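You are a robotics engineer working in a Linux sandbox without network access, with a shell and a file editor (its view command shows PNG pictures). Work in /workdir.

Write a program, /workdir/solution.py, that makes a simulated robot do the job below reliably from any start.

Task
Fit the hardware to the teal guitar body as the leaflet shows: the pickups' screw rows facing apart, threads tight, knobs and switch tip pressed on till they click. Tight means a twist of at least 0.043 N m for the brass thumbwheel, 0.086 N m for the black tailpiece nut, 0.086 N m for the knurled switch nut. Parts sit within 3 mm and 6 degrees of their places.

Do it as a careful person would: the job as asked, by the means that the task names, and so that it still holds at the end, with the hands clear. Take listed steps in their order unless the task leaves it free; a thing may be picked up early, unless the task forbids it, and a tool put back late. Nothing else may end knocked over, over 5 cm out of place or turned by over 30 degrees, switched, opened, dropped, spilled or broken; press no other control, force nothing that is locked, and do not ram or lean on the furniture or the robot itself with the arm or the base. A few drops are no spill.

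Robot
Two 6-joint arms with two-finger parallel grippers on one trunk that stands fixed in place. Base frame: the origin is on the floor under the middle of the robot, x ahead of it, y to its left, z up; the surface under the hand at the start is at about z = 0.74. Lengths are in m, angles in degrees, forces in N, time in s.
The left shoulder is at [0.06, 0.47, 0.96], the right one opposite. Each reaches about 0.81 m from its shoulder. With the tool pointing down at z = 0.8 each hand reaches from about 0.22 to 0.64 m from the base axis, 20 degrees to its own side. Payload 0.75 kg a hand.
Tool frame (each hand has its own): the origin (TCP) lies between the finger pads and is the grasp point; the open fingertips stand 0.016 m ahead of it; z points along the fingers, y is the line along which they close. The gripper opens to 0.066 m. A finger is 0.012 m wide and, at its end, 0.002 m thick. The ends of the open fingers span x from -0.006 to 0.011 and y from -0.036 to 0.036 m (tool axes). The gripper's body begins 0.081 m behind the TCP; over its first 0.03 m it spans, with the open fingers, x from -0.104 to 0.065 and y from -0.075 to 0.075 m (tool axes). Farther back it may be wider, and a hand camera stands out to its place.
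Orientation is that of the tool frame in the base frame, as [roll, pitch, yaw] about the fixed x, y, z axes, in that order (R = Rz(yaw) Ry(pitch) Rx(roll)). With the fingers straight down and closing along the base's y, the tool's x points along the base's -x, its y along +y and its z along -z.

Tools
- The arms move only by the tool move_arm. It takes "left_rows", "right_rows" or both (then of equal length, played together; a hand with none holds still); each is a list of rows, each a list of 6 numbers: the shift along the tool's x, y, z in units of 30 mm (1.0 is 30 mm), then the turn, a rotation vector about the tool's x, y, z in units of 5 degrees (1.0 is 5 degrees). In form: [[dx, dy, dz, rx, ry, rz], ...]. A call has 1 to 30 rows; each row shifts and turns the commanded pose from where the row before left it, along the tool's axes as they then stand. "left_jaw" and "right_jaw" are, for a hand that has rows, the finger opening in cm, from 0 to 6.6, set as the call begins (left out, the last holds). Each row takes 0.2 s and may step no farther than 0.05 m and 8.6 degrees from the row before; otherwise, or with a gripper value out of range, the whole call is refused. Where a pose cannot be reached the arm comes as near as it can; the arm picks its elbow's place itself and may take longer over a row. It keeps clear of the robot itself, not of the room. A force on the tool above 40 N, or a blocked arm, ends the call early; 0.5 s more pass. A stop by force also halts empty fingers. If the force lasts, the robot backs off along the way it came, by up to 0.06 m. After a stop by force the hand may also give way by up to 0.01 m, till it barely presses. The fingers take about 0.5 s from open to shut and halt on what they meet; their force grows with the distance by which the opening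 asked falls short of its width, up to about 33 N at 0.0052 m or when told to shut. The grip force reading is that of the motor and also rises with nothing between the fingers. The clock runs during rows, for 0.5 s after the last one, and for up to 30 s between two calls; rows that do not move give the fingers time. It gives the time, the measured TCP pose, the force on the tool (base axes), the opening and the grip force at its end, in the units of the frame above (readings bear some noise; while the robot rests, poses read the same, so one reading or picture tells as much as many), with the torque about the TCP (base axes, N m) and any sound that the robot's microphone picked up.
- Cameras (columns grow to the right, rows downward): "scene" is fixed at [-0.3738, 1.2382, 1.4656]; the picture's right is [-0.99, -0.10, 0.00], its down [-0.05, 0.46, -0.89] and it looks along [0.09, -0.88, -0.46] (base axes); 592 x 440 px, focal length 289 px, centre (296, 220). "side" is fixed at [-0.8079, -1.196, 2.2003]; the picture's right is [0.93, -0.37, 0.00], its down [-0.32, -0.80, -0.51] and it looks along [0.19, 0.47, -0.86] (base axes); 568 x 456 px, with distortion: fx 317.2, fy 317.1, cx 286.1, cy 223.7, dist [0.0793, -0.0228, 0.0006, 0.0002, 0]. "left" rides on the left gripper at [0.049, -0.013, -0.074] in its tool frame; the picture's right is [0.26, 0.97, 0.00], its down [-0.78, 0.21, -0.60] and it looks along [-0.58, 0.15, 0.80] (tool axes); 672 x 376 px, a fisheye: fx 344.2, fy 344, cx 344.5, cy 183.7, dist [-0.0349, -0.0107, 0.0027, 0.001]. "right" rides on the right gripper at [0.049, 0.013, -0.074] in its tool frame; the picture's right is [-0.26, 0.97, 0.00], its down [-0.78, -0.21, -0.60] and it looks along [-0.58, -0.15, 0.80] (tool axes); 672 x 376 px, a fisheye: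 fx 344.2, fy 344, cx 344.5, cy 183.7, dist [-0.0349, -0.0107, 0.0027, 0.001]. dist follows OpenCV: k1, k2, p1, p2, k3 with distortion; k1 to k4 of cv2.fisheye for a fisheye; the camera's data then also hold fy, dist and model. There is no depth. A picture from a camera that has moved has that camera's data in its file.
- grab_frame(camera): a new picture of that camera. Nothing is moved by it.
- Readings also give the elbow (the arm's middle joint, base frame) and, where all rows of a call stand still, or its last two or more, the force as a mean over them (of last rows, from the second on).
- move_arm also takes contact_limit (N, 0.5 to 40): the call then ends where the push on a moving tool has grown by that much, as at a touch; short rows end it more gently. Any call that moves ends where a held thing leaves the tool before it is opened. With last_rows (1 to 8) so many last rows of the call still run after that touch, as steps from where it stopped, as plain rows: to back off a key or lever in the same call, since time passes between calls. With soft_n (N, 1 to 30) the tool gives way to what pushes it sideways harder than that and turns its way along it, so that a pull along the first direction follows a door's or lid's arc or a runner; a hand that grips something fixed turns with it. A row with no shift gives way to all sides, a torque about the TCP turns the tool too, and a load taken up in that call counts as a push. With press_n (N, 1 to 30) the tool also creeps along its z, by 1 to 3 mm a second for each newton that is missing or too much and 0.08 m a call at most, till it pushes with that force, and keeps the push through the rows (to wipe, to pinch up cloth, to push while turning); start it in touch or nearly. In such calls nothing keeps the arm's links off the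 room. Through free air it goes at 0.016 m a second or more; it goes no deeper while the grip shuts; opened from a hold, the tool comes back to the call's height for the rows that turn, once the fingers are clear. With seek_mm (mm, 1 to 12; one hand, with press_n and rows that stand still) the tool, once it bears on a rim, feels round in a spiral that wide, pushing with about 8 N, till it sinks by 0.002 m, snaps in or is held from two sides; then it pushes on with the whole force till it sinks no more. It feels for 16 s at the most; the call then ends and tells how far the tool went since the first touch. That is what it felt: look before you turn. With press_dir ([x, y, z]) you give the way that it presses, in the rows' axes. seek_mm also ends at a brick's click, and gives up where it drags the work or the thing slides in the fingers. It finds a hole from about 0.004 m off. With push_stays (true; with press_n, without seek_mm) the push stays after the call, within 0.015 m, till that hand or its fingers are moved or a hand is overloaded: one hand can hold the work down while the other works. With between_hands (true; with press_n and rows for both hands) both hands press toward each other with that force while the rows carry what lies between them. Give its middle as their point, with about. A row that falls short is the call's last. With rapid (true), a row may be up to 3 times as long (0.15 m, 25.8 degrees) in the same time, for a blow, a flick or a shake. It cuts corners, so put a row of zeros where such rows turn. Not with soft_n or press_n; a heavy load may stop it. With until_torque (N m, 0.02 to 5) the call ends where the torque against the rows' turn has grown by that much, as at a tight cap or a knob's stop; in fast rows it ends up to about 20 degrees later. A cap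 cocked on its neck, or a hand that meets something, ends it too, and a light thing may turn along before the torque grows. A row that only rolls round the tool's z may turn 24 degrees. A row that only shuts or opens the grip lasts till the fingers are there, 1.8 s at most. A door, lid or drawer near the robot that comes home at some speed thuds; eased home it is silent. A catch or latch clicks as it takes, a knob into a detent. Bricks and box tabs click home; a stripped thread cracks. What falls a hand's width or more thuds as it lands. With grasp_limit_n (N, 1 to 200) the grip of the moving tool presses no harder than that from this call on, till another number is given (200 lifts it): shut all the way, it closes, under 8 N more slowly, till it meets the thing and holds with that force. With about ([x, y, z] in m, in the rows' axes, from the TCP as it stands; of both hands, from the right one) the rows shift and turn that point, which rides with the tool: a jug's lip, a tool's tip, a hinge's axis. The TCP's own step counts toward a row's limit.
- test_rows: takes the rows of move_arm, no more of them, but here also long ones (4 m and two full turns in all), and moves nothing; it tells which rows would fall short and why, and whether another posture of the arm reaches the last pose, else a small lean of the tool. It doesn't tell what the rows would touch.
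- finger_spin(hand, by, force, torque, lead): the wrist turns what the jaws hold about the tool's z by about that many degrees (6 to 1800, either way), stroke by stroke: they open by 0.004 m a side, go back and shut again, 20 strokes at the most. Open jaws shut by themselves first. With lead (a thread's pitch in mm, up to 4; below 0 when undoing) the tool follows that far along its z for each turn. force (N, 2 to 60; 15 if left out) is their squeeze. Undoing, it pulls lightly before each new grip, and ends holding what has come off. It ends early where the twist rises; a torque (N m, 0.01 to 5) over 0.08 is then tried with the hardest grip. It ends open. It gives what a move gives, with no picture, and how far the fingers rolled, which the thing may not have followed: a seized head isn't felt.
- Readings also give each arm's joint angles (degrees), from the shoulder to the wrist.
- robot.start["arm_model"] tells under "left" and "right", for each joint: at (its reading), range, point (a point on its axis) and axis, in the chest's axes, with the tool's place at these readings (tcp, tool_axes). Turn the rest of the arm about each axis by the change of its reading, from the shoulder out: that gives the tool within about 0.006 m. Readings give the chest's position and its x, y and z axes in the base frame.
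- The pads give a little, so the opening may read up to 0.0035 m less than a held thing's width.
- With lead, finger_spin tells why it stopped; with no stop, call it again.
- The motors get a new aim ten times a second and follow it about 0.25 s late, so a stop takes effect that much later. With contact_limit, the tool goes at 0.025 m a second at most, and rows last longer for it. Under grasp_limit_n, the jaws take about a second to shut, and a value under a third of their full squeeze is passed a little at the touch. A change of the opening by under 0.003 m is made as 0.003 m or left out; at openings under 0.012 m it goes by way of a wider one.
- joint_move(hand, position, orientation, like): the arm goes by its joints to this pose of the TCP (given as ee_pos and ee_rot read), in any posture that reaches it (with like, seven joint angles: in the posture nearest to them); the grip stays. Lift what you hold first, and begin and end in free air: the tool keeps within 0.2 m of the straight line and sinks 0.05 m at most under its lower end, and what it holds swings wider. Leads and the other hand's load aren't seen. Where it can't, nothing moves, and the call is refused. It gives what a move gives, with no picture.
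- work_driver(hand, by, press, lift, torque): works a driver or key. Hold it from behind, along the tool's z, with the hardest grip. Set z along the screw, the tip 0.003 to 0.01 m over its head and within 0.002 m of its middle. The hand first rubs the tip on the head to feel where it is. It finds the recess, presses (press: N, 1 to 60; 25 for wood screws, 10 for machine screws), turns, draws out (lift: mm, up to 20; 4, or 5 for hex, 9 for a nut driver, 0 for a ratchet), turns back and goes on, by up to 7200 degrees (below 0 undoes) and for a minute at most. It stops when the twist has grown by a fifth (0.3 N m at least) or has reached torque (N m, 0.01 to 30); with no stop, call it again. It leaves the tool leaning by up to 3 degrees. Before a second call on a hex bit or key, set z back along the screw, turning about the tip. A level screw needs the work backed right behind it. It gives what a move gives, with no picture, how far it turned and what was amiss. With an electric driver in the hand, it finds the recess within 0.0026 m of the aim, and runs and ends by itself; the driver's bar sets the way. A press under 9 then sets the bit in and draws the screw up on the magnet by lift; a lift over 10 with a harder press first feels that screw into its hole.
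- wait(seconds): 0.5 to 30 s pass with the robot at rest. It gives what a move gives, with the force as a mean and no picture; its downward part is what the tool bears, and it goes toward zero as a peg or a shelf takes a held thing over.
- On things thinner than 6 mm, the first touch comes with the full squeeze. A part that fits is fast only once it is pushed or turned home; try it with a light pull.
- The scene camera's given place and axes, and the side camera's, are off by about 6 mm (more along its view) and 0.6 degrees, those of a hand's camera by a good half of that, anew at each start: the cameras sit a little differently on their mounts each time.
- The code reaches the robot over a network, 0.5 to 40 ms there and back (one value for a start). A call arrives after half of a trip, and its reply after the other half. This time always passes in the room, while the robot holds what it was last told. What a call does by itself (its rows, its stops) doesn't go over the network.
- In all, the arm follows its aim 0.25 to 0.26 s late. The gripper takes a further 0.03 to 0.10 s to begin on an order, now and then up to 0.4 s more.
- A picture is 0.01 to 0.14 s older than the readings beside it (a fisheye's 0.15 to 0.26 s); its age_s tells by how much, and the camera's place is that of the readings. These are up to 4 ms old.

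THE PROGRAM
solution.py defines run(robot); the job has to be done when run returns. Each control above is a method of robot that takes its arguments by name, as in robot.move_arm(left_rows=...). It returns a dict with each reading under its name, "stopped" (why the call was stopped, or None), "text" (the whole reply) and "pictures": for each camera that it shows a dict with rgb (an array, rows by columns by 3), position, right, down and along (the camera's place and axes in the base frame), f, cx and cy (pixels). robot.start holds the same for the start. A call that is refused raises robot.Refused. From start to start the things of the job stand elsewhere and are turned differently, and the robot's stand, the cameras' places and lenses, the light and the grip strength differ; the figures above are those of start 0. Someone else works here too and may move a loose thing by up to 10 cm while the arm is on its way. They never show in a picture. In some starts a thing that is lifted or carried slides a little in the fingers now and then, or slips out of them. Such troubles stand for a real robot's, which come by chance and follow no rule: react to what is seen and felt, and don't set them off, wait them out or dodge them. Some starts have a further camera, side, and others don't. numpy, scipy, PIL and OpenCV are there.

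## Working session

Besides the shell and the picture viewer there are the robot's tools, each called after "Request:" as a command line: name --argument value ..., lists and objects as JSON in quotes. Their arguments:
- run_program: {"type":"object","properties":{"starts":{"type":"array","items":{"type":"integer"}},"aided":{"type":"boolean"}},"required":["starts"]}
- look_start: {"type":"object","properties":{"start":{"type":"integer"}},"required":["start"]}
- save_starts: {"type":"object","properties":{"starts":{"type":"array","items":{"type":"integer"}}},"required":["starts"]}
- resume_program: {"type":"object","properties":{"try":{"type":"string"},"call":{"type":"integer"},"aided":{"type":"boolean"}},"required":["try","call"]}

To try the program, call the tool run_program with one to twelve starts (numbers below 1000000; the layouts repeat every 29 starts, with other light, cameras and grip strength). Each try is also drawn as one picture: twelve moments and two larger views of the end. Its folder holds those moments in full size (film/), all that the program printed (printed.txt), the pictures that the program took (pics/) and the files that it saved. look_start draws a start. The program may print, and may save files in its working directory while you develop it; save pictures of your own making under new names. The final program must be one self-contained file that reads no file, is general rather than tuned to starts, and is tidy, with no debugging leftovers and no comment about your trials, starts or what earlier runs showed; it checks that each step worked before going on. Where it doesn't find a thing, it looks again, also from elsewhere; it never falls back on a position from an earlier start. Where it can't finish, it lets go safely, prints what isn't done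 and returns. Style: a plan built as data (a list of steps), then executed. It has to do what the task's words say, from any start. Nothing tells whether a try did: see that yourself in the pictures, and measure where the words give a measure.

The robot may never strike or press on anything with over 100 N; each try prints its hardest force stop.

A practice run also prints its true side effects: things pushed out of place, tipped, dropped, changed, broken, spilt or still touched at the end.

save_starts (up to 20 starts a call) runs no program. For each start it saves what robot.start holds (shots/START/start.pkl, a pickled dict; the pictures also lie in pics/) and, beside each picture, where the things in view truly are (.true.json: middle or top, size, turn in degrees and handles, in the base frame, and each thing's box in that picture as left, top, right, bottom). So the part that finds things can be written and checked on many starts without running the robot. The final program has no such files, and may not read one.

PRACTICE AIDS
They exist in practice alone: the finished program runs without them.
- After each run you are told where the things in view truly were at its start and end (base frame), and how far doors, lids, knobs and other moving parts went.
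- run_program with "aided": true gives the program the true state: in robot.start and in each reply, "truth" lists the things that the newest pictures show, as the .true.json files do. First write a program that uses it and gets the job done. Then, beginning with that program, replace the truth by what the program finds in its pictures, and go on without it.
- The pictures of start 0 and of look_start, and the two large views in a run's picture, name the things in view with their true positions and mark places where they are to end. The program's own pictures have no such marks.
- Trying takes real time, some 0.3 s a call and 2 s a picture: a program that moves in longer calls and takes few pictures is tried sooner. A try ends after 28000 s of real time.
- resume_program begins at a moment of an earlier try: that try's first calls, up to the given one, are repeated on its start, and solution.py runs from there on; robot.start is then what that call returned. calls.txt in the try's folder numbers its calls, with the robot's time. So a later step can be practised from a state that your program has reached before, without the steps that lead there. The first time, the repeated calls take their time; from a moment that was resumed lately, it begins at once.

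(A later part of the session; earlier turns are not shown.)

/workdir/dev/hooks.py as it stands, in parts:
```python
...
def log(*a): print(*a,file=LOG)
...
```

Request:
run_program --starts '[29,32,36,43,47,48,55,34]' --aided true

```text
start 29: the program ran to its end; ended at 2400 s after 1221 calls; force stops 0; side effects: none; picture: runs/024_start29/film.png
truly, at the start (base frame, m): teal guitar body middle [0.447, 0.027, 0.776], turned -90.0 degrees; covered pickup middle [0.292, 0.309, 0.752], turned 105.0 degrees; cream pickup ring middle [0.462, 0.3, 0.744], turned -97.0 degrees; covered pickup middle [0.344, 0.398, 0.752], turned 30.0 degrees; cream pickup ring middle [0.47, 0.389, 0.744], turned -80.0 degrees; six-saddle bridge middle [0.551, 0.368, 0.747], turned -11.0 degrees; chrome tailpiece middle [0.614, 0.36, 0.747], turned 169.0 degrees; cream control panel middle [0.326, -0.385, 0.756], turned 45.0 degrees; output jack middle [0.644, -0.308, 0.753], turned -109.0 degrees; round switch plate middle [0.46, -0.433, 0.741], turned -93.0 degrees; black pickguard middle [0.573, -0.276, 0.749], turned -90.0 degrees; brass thumbwheel middle [0.569, -0.448, 0.744], turned -114.0 degrees; black tailpiece nut middle [0.424, -0.337, 0.747], turned -110.0 degrees; brass thumbwheel middle [0.509, -0.346, 0.744], turned -87.0 degrees; black tailpiece nut middle [0.688, -0.363, 0.747], turned 33.0 degrees; chrome dome knob middle [0.41, -0.264, 0.75], turned 108.0 degrees
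truly, at the end (base frame, m): teal guitar body middle [0.445, 0.027, 0.776], turned -91.0 degrees; covered pickup middle [0.446, 0.035, 0.787], turned 89.0 degrees; cream pickup ring middle [0.446, 0.035, 0.791], turned -90.0 degrees; covered pickup middle [0.444, -0.059, 0.787], turned -91.0 degrees; cream pickup ring middle [0.444, -0.06, 0.791], turned 89.0 degrees; six-saddle bridge middle [0.447, 0.088, 0.804], turned 89.0 degrees; chrome tailpiece middle [0.447, 0.137, 0.796], turned -91.0 degrees; cream control panel middle [0.341, 0.113, 0.787], turned -83.0 degrees; output jack middle [0.418, 0.197, 0.784], turned -51.0 degrees; round switch plate middle [0.538, -0.121, 0.788], turned 146.0 degrees; black pickguard middle [0.363, -0.061, 0.795], turned -91.0 degrees; brass thumbwheel middle [0.41, 0.088, 0.793], turned -50.0 degrees; black tailpiece nut middle [0.42, -0.341, 0.747], turned -110.0 degrees; brass thumbwheel middle [0.484, 0.087, 0.793], turned -21.0 degrees; black tailpiece nut middle [0.516, 0.155, 0.796], turned -67.0 degrees; chrome dome knob middle [0.338, 0.132, 0.802], turned 172.0 degrees
neck pickup: the pickup is not where it was
pickup ring 2: the left arm was stopped on its way: stopped in row 12 (left hand): the held thing left the tool; the commanded pose is now the measured one
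tailpiece nut 1: the tailpiece nut is not in the fingers
tailpiece nut 1: the tailpiece nut would not go into its place
tailpiece nut 1: the tailpiece nut would not go into its place
tailpiece nut 1: the tailpiece nut is not in the fingers
tailpiece nut 1: the tailpiece nut is not where it was
tailpiece nut 1: the tailpiece nut is not where it was
tailpiece nut 1: the tailpiece nut is not where it was
tailpiece nut 2: the tailpiece nut is not where it was
tailpiece nut 2: the tailpiece nut is not where it was
tailpiece nut 2: the tailpiece nut is not where it was
tailpiece nut 2: the tailpiece nut is not where it was
tailpiece nut 2: the tailpiece nut is not where it was
tailpiece nut 2: the tailpiece nut is not where it was
tailpiece nut 2: the tailpiece nut is not where it was
knob 3: the knob lies badly in the fingers
switch tip: the fingers did not get around the switch tip
switch tip: the switch tip is not in the fingers
switch tip: the switch tip is not in the fingers
switch tip: the switch tip is not in the fingers
switch tip: the fingers did not get around the switch tip
switch tip: the fingers did not get around the switch tip
switch tip: the switch tip is not in the fingers

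start 32: the program ran to its end; ended at 2994 s after 2043 calls; force stops 21, the hardest at 47 N; side effects: none; picture: runs/024_start32/film.png
truly, at the start (base frame, m): teal guitar body middle [0.447, 0.027, 0.776], turned -90.0 degrees; covered pickup middle [0.386, 0.292, 0.752], turned 0.0 degrees; cream pickup ring middle [0.701, 0.335, 0.744], turned -156.0 degrees; covered pickup middle [0.321, 0.406, 0.752], turned 45.0 degrees; cream pickup ring middle [0.446, 0.409, 0.744], turned -107.0 degrees; six-saddle bridge middle [0.585, 0.395, 0.747], turned 35.0 degrees; chrome tailpiece middle [0.491, 0.304, 0.747], turned 174.0 degrees; cream control panel middle [0.295, -0.289, 0.756], turned -99.0 degrees; output jack middle [0.469, -0.342, 0.753], turned -80.0 degrees; round switch plate middle [0.527, -0.369, 0.741], turned -82.0 degrees; black pickguard middle [0.597, -0.283, 0.749], turned -93.0 degrees; brass thumbwheel middle [0.319, -0.466, 0.744], turned -82.0 degrees; black tailpiece nut middle [0.364, -0.225, 0.747], turned -160.0 degrees; brass thumbwheel middle [0.682, -0.246, 0.744], turned 68.0 degrees; black tailpiece nut middle [0.309, -0.399, 0.747], turned -165.0 degrees; chrome dome knob middle [0.729, -0.319, 0.75], turned -93.0 degrees
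truly, at the end (base frame, m): teal guitar body middle [0.437, 0.028, 0.776], turned -89.0 degrees; covered pickup middle [0.438, -0.056, 0.787], turned -90.0 degrees; cream pickup ring middle [0.439, -0.056, 0.791], turned 91.0 degrees; covered pickup middle [0.438, 0.037, 0.787], turned 91.0 degrees; cream pickup ring middle [0.439, 0.036, 0.791], turned -89.0 degrees; six-saddle bridge middle [0.437, 0.09, 0.804], turned 91.0 degrees; chrome tailpiece middle [0.436, 0.139, 0.796], turned -89.0 degrees; cream control panel middle [0.331, 0.113, 0.787], turned 99.0 degrees; round switch plate middle [0.533, -0.118, 0.788], turned 26.0 degrees; black pickguard middle [0.357, -0.061, 0.795], turned -89.0 degrees; brass thumbwheel middle [0.474, 0.09, 0.793], turned -38.0 degrees; brass thumbwheel middle [0.4, 0.089, 0.793], turned 123.0 degrees; black tailpiece nut middle [0.3, 0.188, 0.794], turned -153.0 degrees; chrome dome knob middle [0.34, 0.056, 0.802], turned -50.0 degrees; chrome dome knob middle [0.322, 0.169, 0.802], turned 122.0 degrees; chrome dome knob middle [0.328, 0.131, 0.802], turned -176.0 degrees
truly, parts that move: light switch rocker turns from -7 (shut) to 7 (open) degrees: 7 at the start, 7 to 7 on the way, 7 at the end
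tailpiece nut 1: the fingers did not get around the tailpiece nut
tailpiece nut 1: the left arm was stopped on its way: stopped in row 4 (left hand): the held thing left the tool; the commanded pose is now the measured one
tailpiece nut 1: the left arm was stopped on its way: stopped in row 5 (left hand): the held thing left the tool; the commanded pose is now the measured one
tailpiece nut 2: the tailpiece nut is not where it was
tailpiece nut 2: the tailpiece nut is not where it was
tailpiece nut 2: the tailpiece nut is not where it was
tailpiece nut 2: the tailpiece nut is not where it was
tailpiece nut 2: the tailpiece nut is not where it was
tailpiece nut 2: the tailpiece nut is not where it was
tailpiece nut 2: the tailpiece nut is not where it was
knob 1: the knob did not click
pickguard: the fingers did not get around the pickguard
switch nut: the fingers did not get around the switch nut
switch nut: the switch nut is not where it was
switch nut: the switch nut is not in the fingers
switch nut: the right arm was stopped on its way: stopped in row 9 (right hand): the held thing left the tool; the commanded pose is now the measured one
switch nut: the switch nut is not where it was
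switch nut: the switch nut is not in the fingers
switch nut: the switch nut is not where it was
switch tip: the switch tip did not click
switch tip: the switch tip did not click
switch tip: the switch tip did not click
switch tip: the switch tip did not click
switch tip: the switch tip did not click
switch tip: the switch tip did not click
switch tip: the switch tip did not click

start 36: the program crashed; ended at 1390 s after 860 calls; force stops 1, the hardest at 40 N; side effects: none; picture: runs/024_start36/film.png
truly, at the start (base frame, m): teal guitar body middle [0.497, 0.078, 0.776], turned -90.0 degrees; covered pickup middle [0.355, 0.355, 0.752], turned -10.0 degrees; cream pickup ring middle [0.524, 0.345, 0.744], turned 173.0 degrees; covered pickup middle [0.326, 0.449, 0.752], turned 151.0 degrees; cream pickup ring middle [0.512, 0.446, 0.744], turned 64.0 degrees; six-saddle bridge middle [0.631, 0.403, 0.747], turned 47.0 degrees; chrome tailpiece middle [0.722, 0.437, 0.747], turned 15.0 degrees; cream control panel middle [0.344, -0.259, 0.756], turned -94.0 degrees; output jack middle [0.4, -0.406, 0.753], turned 98.0 degrees; round switch plate middle [0.525, -0.327, 0.741], turned -95.0 degrees; black pickguard middle [0.62, -0.22, 0.749], turned -89.0 degrees; brass thumbwheel middle [0.717, -0.311, 0.744], turned -175.0 degrees; black tailpiece nut middle [0.756, -0.361, 0.747], turned -43.0 degrees; brass thumbwheel middle [0.536, -0.28, 0.744], turned 91.0 degrees; black tailpiece nut middle [0.549, -0.411, 0.747], turned 85.0 degrees; chrome dome knob middle [0.579, -0.322, 0.75], turned -176.0 degrees
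truly, at the end (base frame, m): teal guitar body middle [0.492, 0.081, 0.776], turned -88.0 degrees; covered pickup middle [0.495, -0.004, 0.787], turned -89.0 degrees; cream pickup ring middle [0.494, -0.003, 0.791], turned -89.0 degrees; covered pickup middle [0.493, 0.089, 0.787], turned 92.0 degrees; cream pickup ring middle [0.493, 0.089, 0.791], turned 92.0 degrees; six-saddle bridge middle [0.491, 0.141, 0.804], turned 92.0 degrees; chrome tailpiece middle [0.488, 0.192, 0.796], turned -88.0 degrees; cream control panel middle [0.344, -0.259, 0.756], turned -94.0 degrees; output jack middle [0.4, -0.406, 0.753], turned 98.0 degrees; round switch plate middle [0.525, -0.327, 0.741], turned -95.0 degrees; black pickguard middle [0.62, -0.22, 0.749], turned -89.0 degrees; brass thumbwheel middle [0.528, 0.143, 0.793], turned 140.0 degrees; black tailpiece nut middle [0.434, 0.207, 0.794], turned -155.0 degrees; chrome dome knob middle [0.579, -0.322, 0.75], turned -176.0 degrees; chrome dome knob middle [0.477, -0.422, 0.75], turned 106.0 degrees; chrome dome knob middle [0.453, -0.235, 0.75], turned -112.0 degrees
 pickup does not sit in its place
pickup ring 1: the pickup ring is not in the fingers
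thumbwheel 1: the fingers did not get around the thumbwheel
thumbwheel 1: the thumbwheel is not in the fingers
tailpiece nut 1: the tailpiece nut is not in the fingers
tailpiece nut 1: the tailpiece nut is not in the fingers
tailpiece nut 1: the fingers did not get around the tailpiece nut
tailpiece nut 1: the left arm was stopped on its way: stopped in row 5 (left hand): the held thing left the tool; the commanded pose is now the measured one
tailpiece nut 1: the left arm was stopped on its way: stopped in row 5 (left hand): the held thing left the tool; the commanded pose is now the measured one
tailpiece nut 1: the left arm was stopped on its way: stopped in row 5 (left hand): the held thing left the tool; the commanded pose is now the measured one
tailpiece nut 1: the left arm was stopped on its way: stopped in row 5 (left hand): the held thing left the tool; the commanded pose is now the measured one
tailpiece nut 2: the tailpiece nut is not where it was
output jack: the left arm was stopped on its way: refused: row 12 steps farther than a row can; nothing moved
output jack: the left arm was stopped on its way: refused: row 12 steps farther than a row can; nothing moved
output jack: the left arm was stopped on its way: refused: row 12 steps farther than a row can; nothing moved
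output jack: the left arm was stopped on its way: refused: row 12 steps farther than a row can; nothing moved
output jack: the left arm was stopped on its way: refused: row 13 steps farther than a row can; nothing moved
output jack: the left arm was stopped on its way: refused: row 13 steps farther than a row can; nothing moved
output jack: the left arm was stopped on its way: refused: row 13 steps farther than a row can; nothing moved
Traceback (most recent call last):
  File "solution.py", line 1752, in run
    for a in s.arms:a.park()
                    ~~~~~~^^
  File "solution.py", line 340, in park
    self.travel(spot)
    ~~~~~~~~~~~^^^^^^
  File "solution.py", line 335, in travel
    raise Trouble(f"the {self.name} arm was stopped on its way: {stopped}")
<run_path>.Trouble: the left arm was stopped on its way: refused: row 13 steps farther than a row can; nothing moved

start 43: the program ran to its end; ended at 2389 s after 1393 calls; force stops 0; side effects: none; picture: runs/024_start43/film.png
truly, at the start (base frame, m): teal guitar body middle [0.426, 0.047, 0.776], turned -98.0 degrees; covered pickup middle [0.342, 0.411, 0.752], turned -99.0 degrees; cream pickup ring middle [0.427, 0.314, 0.744], turned -89.0 degrees; covered pickup middle [0.755, 0.324, 0.752], turned -25.0 degrees; cream pickup ring middle [0.504, 0.402, 0.744], turned -108.0 degrees; six-saddle bridge middle [0.313, 0.332, 0.747], turned -60.0 degrees; chrome tailpiece middle [0.623, 0.387, 0.747], turned 125.0 degrees; cream control panel middle [0.338, -0.318, 0.756], turned -90.0 degrees; output jack middle [0.283, -0.447, 0.753], turned 121.0 degrees; round switch plate middle [0.685, -0.346, 0.741], turned -57.0 degrees; black pickguard middle [0.573, -0.277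, 0.749], turned -90.0 degrees; brass thumbwheel middle [0.263, -0.25, 0.744], turned -95.0 degrees; black tailpiece nut middle [0.485, -0.388, 0.747], turned 21.0 degrees; brass thumbwheel middle [0.392, -0.359, 0.744], turned 171.0 degrees; black tailpiece nut middle [0.333, -0.504, 0.747], turned 154.0 degrees; chrome dome knob middle [0.424, -0.458, 0.75], turned -42.0 degrees
truly, at the end (base frame, m): teal guitar body middle [0.427, 0.046, 0.776], turned -98.0 degrees; covered pickup middle [0.428, 0.054, 0.787], turned 82.0 degrees; cream pickup ring middle [0.428, 0.053, 0.791], turned -98.0 degrees; covered pickup middle [0.415, -0.038, 0.787], turned -98.0 degrees; cream pickup ring middle [0.415, -0.037, 0.791], turned 82.0 degrees; six-saddle bridge middle [0.436, 0.106, 0.804], turned -98.0 degrees; chrome tailpiece middle [0.443, 0.156, 0.796], turned 81.0 degrees; cream control panel middle [0.335, 0.145, 0.787], turned 90.0 degrees; output jack middle [0.423, 0.219, 0.784], turned -160.0 degrees; round switch plate middle [0.499, -0.113, 0.788], turned -106.0 degrees; black pickguard middle [0.334, -0.031, 0.795], turned -98.0 degrees; brass thumbwheel middle [0.473, 0.101, 0.793], turned -64.0 degrees; black tailpiece nut middle [0.403, 0.161, 0.803], turned 50.0 degrees; brass thumbwheel middle [0.4, 0.111, 0.793], turned -99.0 degrees; black tailpiece nut middle [0.484, 0.15, 0.803], turned -126.0 degrees; chrome dome knob middle [0.335, 0.202, 0.802], turned 31.0 degrees
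neck pickup: the fingers did not get around the pickup
tailpiece nut 1: the fingers did not get around the tailpiece nut
tailpiece nut 2: the tailpiece nut is not in the fingers
knob 1: the knob is not where it was
knob 2: the knob is not where it was
switch tip: the switch tip would not go into its place

start 47: the program ran to its end; ended at 2438 s after 1677 calls; force stops 0; side effects: none; picture: runs/024_start47/film.png
truly, at the start (base frame, m): teal guitar body middle [0.453, 0.029, 0.776], turned -90.0 degrees; covered pickup middle [0.292, 0.314, 0.752], turned 23.0 degrees; cream pickup ring middle [0.376, 0.316, 0.744], turned 161.0 degrees; covered pickup middle [0.289, 0.415, 0.752], turned -23.0 degrees; cream pickup ring middle [0.383, 0.419, 0.744], turned -6.0 degrees; six-saddle bridge middle [0.715, 0.265, 0.747], turned -91.0 degrees; chrome tailpiece middle [0.523, 0.362, 0.747], turned 167.0 degrees; cream control panel middle [0.318, -0.312, 0.756], turned -108.0 degrees; output jack middle [0.483, -0.307, 0.753], turned 88.0 degrees; round switch plate middle [0.581, -0.396, 0.748], turned -97.0 degrees; black pickguard middle [0.582, -0.269, 0.749], turned -89.0 degrees; brass thumbwheel middle [0.38, -0.441, 0.744], turned -83.0 degrees; black tailpiece nut middle [0.439, -0.478, 0.747], turned 109.0 degrees; brass thumbwheel middle [0.509, -0.223, 0.744], turned 36.0 degrees; black tailpiece nut middle [0.67, -0.491, 0.747], turned -54.0 degrees; chrome dome knob middle [0.421, -0.294, 0.75], turned 93.0 degrees
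truly, at the end (base frame, m): teal guitar body middle [0.443, 0.033, 0.776], turned -88.0 degrees; covered pickup middle [0.446, -0.052, 0.787], turned -88.0 degrees; cream pickup ring middle [0.443, 0.04, 0.791], turned -88.0 degrees; covered pickup middle [0.443, 0.04, 0.787], turned 92.0 degrees; cream pickup ring middle [0.446, -0.051, 0.791], turned -88.0 degrees; six-saddle bridge middle [0.452, 0.074, 0.794], turned 89.0 degrees; chrome tailpiece middle [0.44, 0.144, 0.796], turned 91.0 degrees; cream control panel middle [0.335, 0.116, 0.787], turned 100.0 degrees; output jack middle [0.409, 0.202, 0.784], turned 147.0 degrees; round switch plate middle [0.581, -0.396, 0.748], turned -97.0 degrees; black pickguard middle [0.582, -0.269, 0.749], turned -89.0 degrees; brass thumbwheel middle [0.479, 0.095, 0.793], turned -23.0 degrees; black tailpiece nut middle [0.439, -0.478, 0.747], turned 109.0 degrees; brass thumbwheel middle [0.405, 0.092, 0.793], turned 110.0 degrees; black tailpiece nut middle [0.481, 0.145, 0.803], turned 15.0 degrees; chrome dome knob middle [0.326, 0.172, 0.802], turned 166.0 degrees
bridge: the fingers did not get around the bridge
bridge: the bridge does not sit in its place
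tailpiece nut 2: the tailpiece nut is not where it was
tailpiece nut 2: the tailpiece nut is not where it was
tailpiece nut 2: the tailpiece nut is not where it was
tailpiece nut 2: the tailpiece nut is not where it was
tailpiece nut 2: the tailpiece nut is not where it was
tailpiece nut 2: the tailpiece nut is not where it was
tailpiece nut 2: the tailpiece nut is not where it was
knob 3: the knob is not where it was
knob 4: the knob is not where it was
knob 4: the left arm was stopped on its way: stopped in row 8 (left hand): the held thing left the tool; the commanded pose is now the measured one
knob 4: the knob is not in the fingers
knob 4: the knob is not in the fingers
knob 4: the knob is not in the fingers
knob 4: the knob is not in the fingers
knob 4: the fingers did not get around the knob

start 48: the program ran to its end; ended at 1845 s after 1216 calls; force stops 0; side effects: none; picture: runs/024_start48/film.png
truly, at the start (base frame, m): teal guitar body middle [0.497, -0.023, 0.776], turned -90.0 degrees; covered pickup middle [0.452, 0.248, 0.752], turned -150.0 degrees; cream pickup ring middle [0.606, 0.333, 0.744], turned -157.0 degrees; covered pickup middle [0.376, 0.355, 0.752], turned -40.0 degrees; cream pickup ring middle [0.483, 0.354, 0.744], turned 133.0 degrees; six-saddle bridge middle [0.701, 0.363, 0.747], turned 168.0 degrees; chrome tailpiece middle [0.603, 0.24, 0.747], turned -83.0 degrees; cream control panel middle [0.317, -0.327, 0.756], turned -97.0 degrees; output jack middle [0.489, -0.286, 0.753], turned -9.0 degrees; round switch plate middle [0.636, -0.447, 0.747], turned -60.0 degrees; black pickguard middle [0.621, -0.336, 0.749], turned -93.0 degrees; brass thumbwheel middle [0.386, -0.323, 0.744],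 turned 26.0 degrees; black tailpiece nut middle [0.377, -0.262, 0.747], turned -118.0 degrees; brass thumbwheel middle [0.407, -0.412, 0.744], turned -156.0 degrees; black tailpiece nut middle [0.707, -0.31, 0.747], turned -114.0 degrees; chrome dome knob middle [0.438, -0.351, 0.75], turned -77.0 degrees
truly, at the end (base frame, m): teal guitar body middle [0.487, -0.016, 0.776], turned -88.0 degrees; covered pickup middle [0.491, -0.101, 0.787], turned -88.0 degrees; cream pickup ring middle [0.491, -0.1, 0.791], turned 91.0 degrees; covered pickup middle [0.487, -0.008, 0.787], turned 92.0 degrees; cream pickup ring middle [0.488, -0.009, 0.791], turned -88.0 degrees; six-saddle bridge middle [0.486, 0.045, 0.804], turned 93.0 degrees; chrome tailpiece middle [0.484, 0.095, 0.796], turned -89.0 degrees; cream control panel middle [0.296, -0.321, 0.756], turned -99.0 degrees; output jack middle [0.451, 0.154, 0.784], turned 37.0 degrees; round switch plate middle [0.636, -0.447, 0.747], turned -60.0 degrees; black pickguard middle [0.621, -0.336, 0.749], turned -93.0 degrees; black tailpiece nut middle [0.524, 0.096, 0.803], turned -107.0 degrees; brass thumbwheel middle [0.448, 0.044, 0.793], turned -130.0 degrees; black tailpiece nut middle [0.442, 0.093, 0.805], turned -137.0 degrees; chrome dome knob middle [0.438, -0.351, 0.75], turned -77.0 degrees; chrome dome knob middle [0.308, -0.125, 0.75], turned -125.0 degrees
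thumbwheel 1: the thumbwheel is not in the fingers
tailpiece nut 1: the fingers did not get around the tailpiece nut
tailpiece nut 2: the fingers did not get around the tailpiece nut
tailpiece nut 2: the left arm was stopped on its way: stopped in row 5 (left hand): the held thing left the tool; the commanded pose is now the measured one
tailpiece nut 2: the fingers did not get around the tailpiece nut
tailpiece nut 2: the left arm was stopped on its way: stopped in row 5 (left hand): the held thing left the tool; the commanded pose is now the measured one
tailpiece nut 2: the fingers did not get around the tailpiece nut
tailpiece nut 2: the left arm was stopped on its way: stopped in row 6 (left hand): the held thing left the tool; the commanded pose is now the measured one
tailpiece nut 2: the left arm was stopped on its way: stopped in row 5 (left hand): the held thing left the tool; the commanded pose is now the measured one
control panel: the right arm was stopped on its way: stopped in row 6 (right hand): the held thing left the tool; the commanded pose is now the measured one

start 55: the program ran to its end; ended at 2798 s after 1969 calls; force stops 3, the hardest at 40 N; side effects: none; picture: runs/024_start55/film.png
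truly, at the start (base frame, m): teal guitar body middle [0.447, 0.127, 0.776], turned -90.0 degrees; covered pickup middle [0.278, 0.431, 0.752], turned 180.0 degrees; cream pickup ring middle [0.43, 0.444, 0.744], turned 1.0 degrees; covered pickup middle [0.291, 0.522, 0.752], turned 35.0 degrees; cream pickup ring middle [0.548, 0.423, 0.744], turned 74.0 degrees; six-saddle bridge middle [0.622, 0.409, 0.747], turned -179.0 degrees; chrome tailpiece middle [0.777, 0.405, 0.747], turned 71.0 degrees; cream control panel middle [0.375, -0.158, 0.756], turned 171.0 degrees; output jack middle [0.288, -0.257, 0.753], turned 16.0 degrees; round switch plate middle [0.541, -0.314, 0.741], turned -62.0 degrees; black pickguard middle [0.552, -0.176, 0.748], turned -93.0 degrees; brass thumbwheel middle [0.255, 0.083, 0.744], turned -54.0 degrees; black tailpiece nut middle [0.663, -0.336, 0.747], turned 49.0 degrees; brass thumbwheel middle [0.472, -0.287, 0.744], turned -49.0 degrees; black tailpiece nut middle [0.646, -0.057, 0.747], turned -94.0 degrees; chrome dome knob middle [0.407, -0.252, 0.75], turned -6.0 degrees
truly, at the end (base frame, m): teal guitar body middle [0.437, 0.126, 0.776], turned -87.0 degrees; covered pickup middle [0.437, 0.134, 0.787], turned 93.0 degrees; cream pickup ring middle [0.438, 0.134, 0.791], turned 93.0 degrees; covered pickup middle [0.443, 0.041, 0.787], turned -87.0 degrees; cream pickup ring middle [0.443, 0.04, 0.791], turned 93.0 degrees; six-saddle bridge middle [0.434, 0.187, 0.804], turned -87.0 degrees; chrome tailpiece middle [0.431, 0.236, 0.796], turned 93.0 degrees; cream control panel middle [0.327, 0.207, 0.787], turned -79.0 degrees; output jack middle [0.399, 0.295, 0.784], turned 62.0 degrees; round switch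 plate middle [0.54, -0.016, 0.788], turned -112.0 degrees; black pickguard middle [0.361, 0.034, 0.795], turned -87.0 degrees; brass thumbwheel middle [0.397, 0.185, 0.793], turned -21.0 degrees; brass thumbwheel middle [0.471, 0.189, 0.793], turned 16.0 degrees; black tailpiece nut middle [0.473, 0.239, 0.809], turned -100.0 degrees; chrome dome knob middle [0.331, 0.188, 0.802], turned 51.0 degrees; chrome dome knob middle [0.317, 0.263, 0.802], turned -64.0 degrees
tailpiece nut 1: the fingers did not get around the tailpiece nut
tailpiece nut 1: the left arm was stopped on its way: stopped in row 6 (left hand): the force on the tool passed its limit at 40 N (the readings are from after the stop); the commanded pose is now the measured one
tailpiece nut 1: the left arm was stopped on its way: stopped in row 6 (left hand): the held thing left the tool; the commanded pose is now the measured one
tailpiece nut 1: the tailpiece nut is not where it was
tailpiece nut 1: the tailpiece nut is not where it was
tailpiece nut 1: the tailpiece nut is not where it was
tailpiece nut 1: the tailpiece nut is not where it was
tailpiece nut 2: the tailpiece nut is not where it was
tailpiece nut 2: the tailpiece nut is not where it was
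tailpiece nut 2: the tailpiece nut is not where it was
tailpiece nut 2: the tailpiece nut is not where it was
tailpiece nut 2: the tailpiece nut is not where it was
tailpiece nut 2: the tailpiece nut is not where it was
tailpiece nut 2: the tailpiece nut is not where it was
pickguard: no arm can bring the pickguard to its place
switch plate: the switch plate is not in the fingers
switch nut: the fingers did not get around the switch nut
switch nut: the fingers did not get around the switch nut
switch nut: the fingers did not get around the switch nut
switch nut: the switch nut is not in the fingers
switch nut: the right arm was stopped on its way: stopped in row 8 (right hand): the force on the tool passed its limit at 40 N (the readings are from after the stop); the commanded pose is now the measured one
switch nut: the fingers did not get around the switch nut
switch nut: the right arm was stopped on its way: stopped in row 7 (right hand): the force on the tool passed its limit at 40 N (the readings are from after the stop); the commanded pose is now the measured one

start 34: the program ran to its end; ended at 2317 s after 1355 calls; force stops 0; side effects: none; picture: runs/024_start34/film.png
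truly, at the start (base frame, m): teal guitar body middle [0.447, 0.027, 0.776], turned -90.0 degrees; covered pickup middle [0.315, 0.291, 0.752], turned -89.0 degrees; cream pickup ring middle [0.469, 0.316, 0.744], turned -89.0 degrees; covered pickup middle [0.339, 0.378, 0.752], turned -124.0 degrees; cream pickup ring middle [0.453, 0.403, 0.744], turned -11.0 degrees; six-saddle bridge middle [0.571, 0.364, 0.747], turned 60.0 degrees; chrome tailpiece middle [0.672, 0.383, 0.747], turned -135.0 degrees; cream control panel middle [0.308, -0.307, 0.756], turned -92.0 degrees; output jack middle [0.415, -0.236, 0.753], turned 79.0 degrees; round switch plate middle [0.7, -0.273, 0.741], turned -122.0 degrees; black pickguard middle [0.573, -0.277, 0.749], turned -90.0 degrees; black tailpiece nut middle [0.661, -0.21, 0.747], turned -112.0 degrees; brass thumbwheel middle [0.665, -0.379, 0.744], turned -40.0 degrees; black tailpiece nut middle [0.664, -0.335, 0.747], turned -179.0 degrees; chrome dome knob middle [0.254, -0.264, 0.75], turned -161.0 degrees; chrome dome knob middle [0.379, -0.428, 0.75], turned -137.0 degrees
truly, at the end (base frame, m): teal guitar body middle [0.448, 0.03, 0.776], turned -90.0 degrees; covered pickup middle [0.449, 0.037, 0.787], turned 90.0 degrees; cream pickup ring middle [0.447, -0.056, 0.791], turned 90.0 degrees; covered pickup middle [0.448, -0.056, 0.787], turned -90.0 degrees; cream pickup ring middle [0.449, 0.036, 0.791], turned 90.0 degrees; six-saddle bridge middle [0.449, 0.09, 0.804], turned 90.0 degrees; chrome tailpiece middle [0.449, 0.14, 0.796], turned 89.0 degrees; cream control panel middle [0.343, 0.115, 0.787], turned -83.0 degrees; output jack middle [0.42, 0.201, 0.784], turned 125.0 degrees; round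 switch plate middle [0.542, -0.118, 0.788], turned 64.0 degrees; black pickguard middle [0.367, -0.059, 0.795], turned -90.0 degrees; brass thumbwheel middle [0.412, 0.091, 0.793], turned -40.0 degrees; black tailpiece nut middle [0.409, 0.141, 0.803], turned -131.0 degrees; chrome dome knob middle [0.254, -0.264, 0.75], turned -161.0 degrees; chrome dome knob middle [0.345, 0.097, 0.802], turned -50.0 degrees; chrome dome knob middle [0.341, 0.134, 0.802], turned 144.0 degrees
control panel: the control panel is not where it was
knob 1: the knob is not where it was
knob 1: the knob is not where it was
knob 1: the knob is not where it was
knob 1: the knob is not where it was
knob 1: the knob is not where it was
knob 1: the knob is not where it was
knob 1: the knob is not where it was
```

```bash
cd /workdir; tail -70 /tmp/mon.txt | awk 'NR%8==0'; for s in 29 32 36 43 47 48 55 34; do echo "== $s"; grep -h 'STEP\|FAILED\|END' runs/024_start$s/log.txt | awk '/STEP/{printf "%s:%s ",$2,$NF} !/STEP/{printf "[%s %s] ",$1,$2}'; echo; done; grep -h -A12 'FAILED.*Traceback' runs/024*/log.txt | head -40
```

```text
== 29
0:t0 1:t0 2:t0 3:t0 4:t0 5:t0 6:t0 7:t0 8:t0 [FAILED 8] 9:t1241 [FAILED 9] 10:t1284 11:t0 12:t0 13:t0 14:t0 15:t0 16:t0 17:t0 18:t0 19:t0 [FAILED 19] [END fails] 
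== 32
0:t0 1:t0 2:t0 3:t0 4:t0 5:t0 6:t0 7:t0 8:t0 9:t0 [FAILED 9] 10:t1847 11:t0 12:t0 13:t0 14:t0 15:t0 16:t0 17:t0 18:t0 [FAILED 18] 19:t2586 [FAILED 19] [END fails] 
== 36
0:t0 1:t0 2:t0 3:t0 4:t0 5:t0 6:t0 7:t0 8:t0 [FAILED 8] 9:t1268 [FAILED 9] 10:t1362 [FAILED 10] 
== 43
0:t0 1:t0 2:t0 3:t0 4:t0 5:t0 6:t0 7:t0 8:t0 9:t0 10:t0 11:t0 12:t0 13:t0 14:t0 15:t0 16:t0 17:t0 18:t0 19:t0 [END fails] 
== 47
0:t0 1:t0 2:t0 3:t0 4:t0 5:t0 6:t0 [FAILED 6] 7:t955 8:t0 9:t0 [FAILED 9] 10:t2014 11:t0 12:t0 13:t0 14:t0 15:t0 [FAILED 15] [END fails] 
== 48
0:t0 1:t0 2:t0 3:t0 4:t0 5:t0 6:t0 7:t0 8:t0 9:t0 [FAILED 9] 10:t1611 11:t0 [FAILED 11] 12:t1841 [FAILED 12] [END fails] 
== 55
0:t0 1:t0 2:t0 3:t0 4:t0 5:t0 6:t0 7:t0 8:t0 [FAILED 8] 9:t1338 [FAILED 9] 10:t1945 11:t0 12:t0 13:t0 14:t0 15:t0 16:t0 17:t0 18:t0 [FAILED 18] [END fails] 
== 34
0:t0 1:t0 2:t0 3:t0 4:t0 5:t0 6:t0 7:t0 8:t0 9:t0 10:t0 11:t0 12:t0 [FAILED 12] 13:t1795 14:t0 15:t0 16:t0 17:t0 18:t0 19:t0 [END fails] 
FAILED 9 Traceback (most recent call last):
  File "solution.py", line 1744, in run
    s.carry_out(st)
    ~~~~~~~~~~~^^^^
  File "solution.py", line 1635, in carry_out
    return self.fit_part(thing, step)
           ~~~~~~~~~~~~~^^^^^^^^^^^^^
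  File "solution.py", line 1614, in fit_part
    self.insert(arm, thing, place, step)
    ~~~~~~~~~~~^^^^^^^^^^^^^^^^^^^^^^^^^
  File "solution.py", line 1467, in insert
    arm.settle(self.holding_at(thing, place, deep), across=1.5, height=1.0, tries=2)
    ~~~~~~~~~~^^^^^^^^^^^^^^^^^^^^^^^^^^^^^^^^^^^^^^^^^^^^^^^^^^^^^^^^^^^^^^^^^^^^^^
--
FAILED 12 Traceback (most recent call last):
  File "solution.py", line 1744, in run
    s.carry_out(st)
    ~~~~~~~~~~~^^^^
  File "solution.py", line 1635, in carry_out
    return self.fit_part(thing, step)
           ~~~~~~~~~~~~~^^^^^^^^^^^^^
  File "solution.py", line 1613, in fit_part
    arm, place = self.bring(thing, self.seat_of(step), step)
                                   ~~~~~~~~~~~~^^^^^^
  File "solution.py", line 1609, in seat_of
    return inverse(self.body) @ next(thing for thing in self.things if thing.kind is step.host and thing.fitted).pose @ step.seat
                                ~~~~^^^^^^^^^^^^^^^^^^^^^^^^^^^^^^^^^^^^^^^^^^^^^^^^^^^^^^^^^^^^^^^^^^^^^^^^^^^^
```

```bash
cd /workdir; cat > dev/S.sh <<'E'
#!/bin/bash
# S.sh run step [drop-pattern]
awk -v s="$2" '/^STEP/{on=($2==s)} on' /workdir/runs/$1/log.txt | sed -E 's/(left|right) joints allow[^]]*\]( \| )?//;s/stops so far[^|]*(\| )?//' | grep -v '>> *$' | grep -v "${3:-      steer}" | sed 's/  */ /g;s/\[ /[/g;s/ \]/]/g;s/; the commanded.*//' | cut -c1-170
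E
chmod +x dev/S.sh; dev/S.sh 024_start29 8 | head -90
```

```text
STEP 8 tailpiece nut 1 t0
 leg right relay cost 5.2 lean 18 t595 #430 gap 27.6 ff 0 F [11. 2. -0.] 
 inspect p84 tailpiece nut [-3. -1. -1. -0. 0. 0.] 48/50
 at [-0.39 0.33 -0.35 -0.05 -0.08 0.25] t813 #436 gap 33.6 ff 0 F [-24. -4. 4.] 
 shut [-1.41 0.2 0.1 -0.04 0.02 0.27] t814 #437 gap 16.5 ff 33 F [-24. -4. 3.] 
 in hand p85 tailpiece nut [-0.3 -0.1 0.1 -0. 0. 0.] 40/49
 body [0.65 0.93 -0.06 0.05 -0.02 0.03] 101 108
 in hand p86 tailpiece nut [-0.1 -0.1 0.1 -0. 0. 0.] 35/49
 put [0.55 0.42 -0.05 -0.04 -0.03 -0.16] t823 #442 gap 16.5 ff 33 F [6. 7. 6.] 
 leg left last cost 0.0 lean 0 t805 #444 gap 66.0 ff 0 F [11. -2. -0.] 
 body [0.31 -0.09 0.57 -0.01 0.03 -0.06] 141 154
 inspect p87 tailpiece nut [0.1 -1. -0.3 -0. -0. 0.] 45/51
 at [-0.46 -0.52 0.5 -0.11 -0.73 0.07] t837 #449 gap 33.9 ff 0 F [2. -4. 5.] 
 shut [-0.3 -0.39 1.31 -0.11 -0.73 0.06] t838 #450 gap 16.8 ff 33 F [5. -7. 8.] 
 in hand p88 tailpiece nut [0.5 0. 0.1 -0. 0. 0.] 27/50
 body [-0.18 0.87 -0.37 0.02 0.01 -0.6] 43 43
 in hand p89 tailpiece nut [-0.4 -0.2 0.6 0. -0.1 0.] 32/51
 over [-0.11 -0.23 11.4 -0.07 -0.22 0.23] t848 #459 gap 16.8 ff 33 F [-14. 12. -2.] 
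 in [-0.28 1.11 7.39 0.64 -0.2 0.18] t850 #461 gap 16.8 ff 33 F [12. -9. 10.] 
 down [-0.14 1.28 7.47 0.73 -0.19 0.28] t852 #463 gap 16.8 ff 32 F [1. 0. 6.] 
 strokes -96 -156 lean 0
 stroke 60 [0.42 1.04 1.5] -0.05 t871 #477 gap 5.7 ff 33 F [4. -2. 6.] 
TROUBLE the tailpiece nut is not in the fingers t871 #477 gap 5.7 ff 33 F [4. -2. 6.] 
 body [0.02 0.67 -0. 0. 0.01 0.43] 30 30
 body [0.78 -0.85 0.18 -0.02 -0. -0.07] 74 89
 relocated p91 tailpiece nut [0.8 -3.5 -2.6 -5.4 2.3 0.] 42/114
 body [-0.8 -0.65 -0.6 0.01 0.01 0.16] 42 42
 spot tailpiece nut 0.93B 0.08 0.08 0.07B 0.07 0.07
 leg left last cost 0.6 lean 6 t888 #486 gap 66.0 ff 0 F [19. -14. 0.] 
 body [-0.36 1.75 -0.27 0.01 -0. -0.76] 35 35
 inspect p93 tailpiece nut [-2.7 0.4 0. -0. -0. -0.] 52/52
 at [0.3 0.09 0.27 0.05 0.18 -0.31] t895 #491 gap 33.9 ff 0 F [10. -8. 2.] 
 shut [0.33 0.11 2.01 0.04 -0.12 -0.33] t897 #492 gap 16.5 ff 33 F [16. -13. 4.] 
 in hand p94 tailpiece nut [-1.5 0.4 -1.4 0.1 -0. -0.] 31/48
 body [0.7 -0.68 0.09 0. 0.01 0.29] 47 47
 in hand p95 tailpiece nut [0.6 0. -1. -0. 0. -0.] 36/47
 over [-0.21 -0.28 11.35 -0.02 0.01 -0.23] t902 #497 gap 16.5 ff 33 F [4. -4. 6.] 
 in [-0.51 -0.03 9.52 0.18 0.02 -0.21] t903 #498 gap 16.5 ff 33 F [-1. 1. 8.] 
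 #500 >> the left tool went since the first touch: [-0.0009, 0.0005, -0.0003]
 seek [-0.18 -0.47 8.96 0.99 -0.16 -0.19] t921 #501 gap 16.5 ff 33 F [-5. 3. 7.] 
 down [-0.14 3.71 16.39 -0.22 -0.11 -0.19] t922 #502 gap 16.5 ff 33 F [-15. 12. 0.] 
 body [0.1 -0.05 0.04 0.01 -0. -0.11] 51 51
 in hand p97 tailpiece nut [0.1 -0.1 -0.7 -0. 0. 0.] 39/48
 over [0.2 0.39 11.09 0.05 -0.16 0.06] t928 #508 gap 16.5 ff 33 F [6. -6. -0.] 
 in [0.02 1.06 9.41 0.75 -0.14 0.1] t929 #509 gap 16.5 ff 33 F [10. -9. 11.] 
 #511 >> the left tool went since the first touch: [0.0002, 0.001, -0.0005]
 seek [-1.2 1.17 9.08 1.38 -0.45 -0.42] t947 #512 gap 16.5 ff 33 F [-12. 8. 7.] 
 down [-0.65 3.69 15.7 0.27 -0.28 -0.28] t948 #513 gap 16.5 ff 33 F [-15. 12. 0.] 
 body [0.08 -0.14 -0.38 0.01 0.04 0.13] 45 45
 in hand p99 tailpiece nut [-0.3 -0.1 -0.6 -0.1 0.1 0.] 40/46
 over [-0.06 0.11 10.65 -0.45 0.1 0.05] t956 #521 gap 16.5 ff 34 F [-9. 6. -0.] 
 in [-0.09 0.62 10.44 -0.45 0.1 0.05] t957 #522 gap 16.5 ff 33 F [-14. 11. 5.] 
 #524 >> the left tool went since the first touch: [0.006, 0.0009, -0.0006]
 seek [-3.42 6.36 9.55 0.56 0.01 0.26] t975 #525 gap 16.5 ff 33 F [-10. 12. 7.] 
 down [-1.65 4.88 9.87 0.36 0.01 0.15] t976 #526 gap 16.5 ff 33 F [18. -11. 2.] 
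TROUBLE the tailpiece nut would not go into its place t977 #527 gap 16.5 ff 34 F [16. -10. 1.] 
 body [-0.45 0.43 0.3 0. -0.03 -0.12] 37 37
 in hand p101 tailpiece nut [0. -0.1 -0.3 -0.1 0.1 0.] 43/46
 put [0.21 2.1 1.79 0.51 0.03 -0.03] t985 #534 gap 16.5 ff 33 F [19. -16. 4.] 
 body [-0.47 0.07 0.06 -0.03 0.01 -0.17] 80 84
 spot tailpiece nut 0.95B 0.14B 0.14B 0.07 0.06B 0.05
 leg left last cost 0.6 lean 6 t992 #539 gap 66.0 ff 0 F [-3. 3. 2.] 
 body [-0.37 0.5 0.06 -0.01 -0.01 -0.05] 35 35
 inspect p103 tailpiece nut [0.1 -0.6 0. -0. -0. -0.] 51/51
 at [-0.83 0.05 -0.1 0.12 0.06 0.16] t998 #543 gap 33.9 ff 0 F [-18. 14. 3.] 
 shut [-1.52 -0.66 0.26 0.31 -0.04 0.07] t1000 #544 gap 15.9 ff 33 F [-17. 13. 1.] 
 in hand p104 tailpiece nut [0.2 0.3 -1.1 0.1 -0. -0.] 42/51
 body [1.14 -0.65 0.01 -0.04 0.04 0.41] 44 44
 in hand p105 tailpiece nut [0.3 -0.1 -0.5 0.1 -0. -0.] 46/52
 over [0.14 -0.26 11.36 -0.79 0.15 -0.27] t1009 #554 gap 15.9 ff 33 F [-14. 12. -1.] 
 in [-0.39 1.43 10.04 -0.69 0.15 -0.27] t1010 #555 gap 15.9 ff 34 F [-15. 10. 5.] 
 #557 >> the left tool went since the first touch: [-0.0011, 0.0006, -0.0005]
 seek [-0.8 2.66 9.34 0.71 -0.11 0.06] t1029 #558 gap 15.9 ff 33 F [-11. 12. 8.] 
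 down [1.28 2.89 16.24 -0.6 -0.05 -0.02] t1030 #559 gap 15.9 ff 33 F [-15. 13. 0.] 
 body [-0.1 -0.1 -0.33 -0.05 0.04 -0.02] 43 43
 in hand p107 tailpiece nut [0.2 -0. -0.6 -0. 0.1 0.] 45/51
 over [0.3 0.01 10.68 -0.05 -0.21 0.04] t1035 #564 gap 15.9 ff 33 F [1. -2. 5.] 
 in [-0.11 1.28 10.02 0.35 -0.2 0.06] t1036 #565 gap 15.9 ff 33 F [5. -3. 10.] 
 #567 >> the left tool went since the first touch: [0.0011, 0.001, -0.0001]
 seek [-0.98 1.6 10.05 1.14 0.33 -0.03] t1054 #568 gap 15.9 ff 34 F [12. -4. 8.] 
 down [4.39 4.02 18.28 -0.06 -0.22 -0.01] t1055 #569 gap 15.9 ff 33 F [-16. 13. 0.] 
 body [-0.88 -0.04 -0.13 -0.06 0.03 -0.13] 42 42
 in hand p109 tailpiece nut [0.2 -0. -0.4 -0. 0.1 0.] 49/51
 over [-0.14 -0.25 10.94 -0.68 -0.04 -0.53] t1063 #577 gap 15.9 ff 33 F [11. -8. 4.] 
 in [-0.04 0.6 10.83 -0.68 -0.04 -0.53] t1064 #578 gap 15.9 ff 33 F [-15. 13. 6.] 
 #580 >> the left tool went since the first touch: [0.011, 0.0099, -0.0094] | stopped in row 2 (left hand): it sank and bears again, or is held from two sides
 seek [-14.26 4.17 1.48 0.67 -0.44 -0.31] t1082 #581 gap 15.9 ff 32 F [9. -6. 3.] 
 down [2.2 1.42 10.85 -0.58 -0.23 -0.56] t1085 #583 gap 15.9 ff 33 F [19. -14. -3.] 
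TROUBLE the tailpiece nut would not go into its place t1086 #584 gap 15.9 ff 33 F [18. -13. -3.] 
 body [0.46 0.31 0.49 0.02 -0.04 -0.1] 52 52
```

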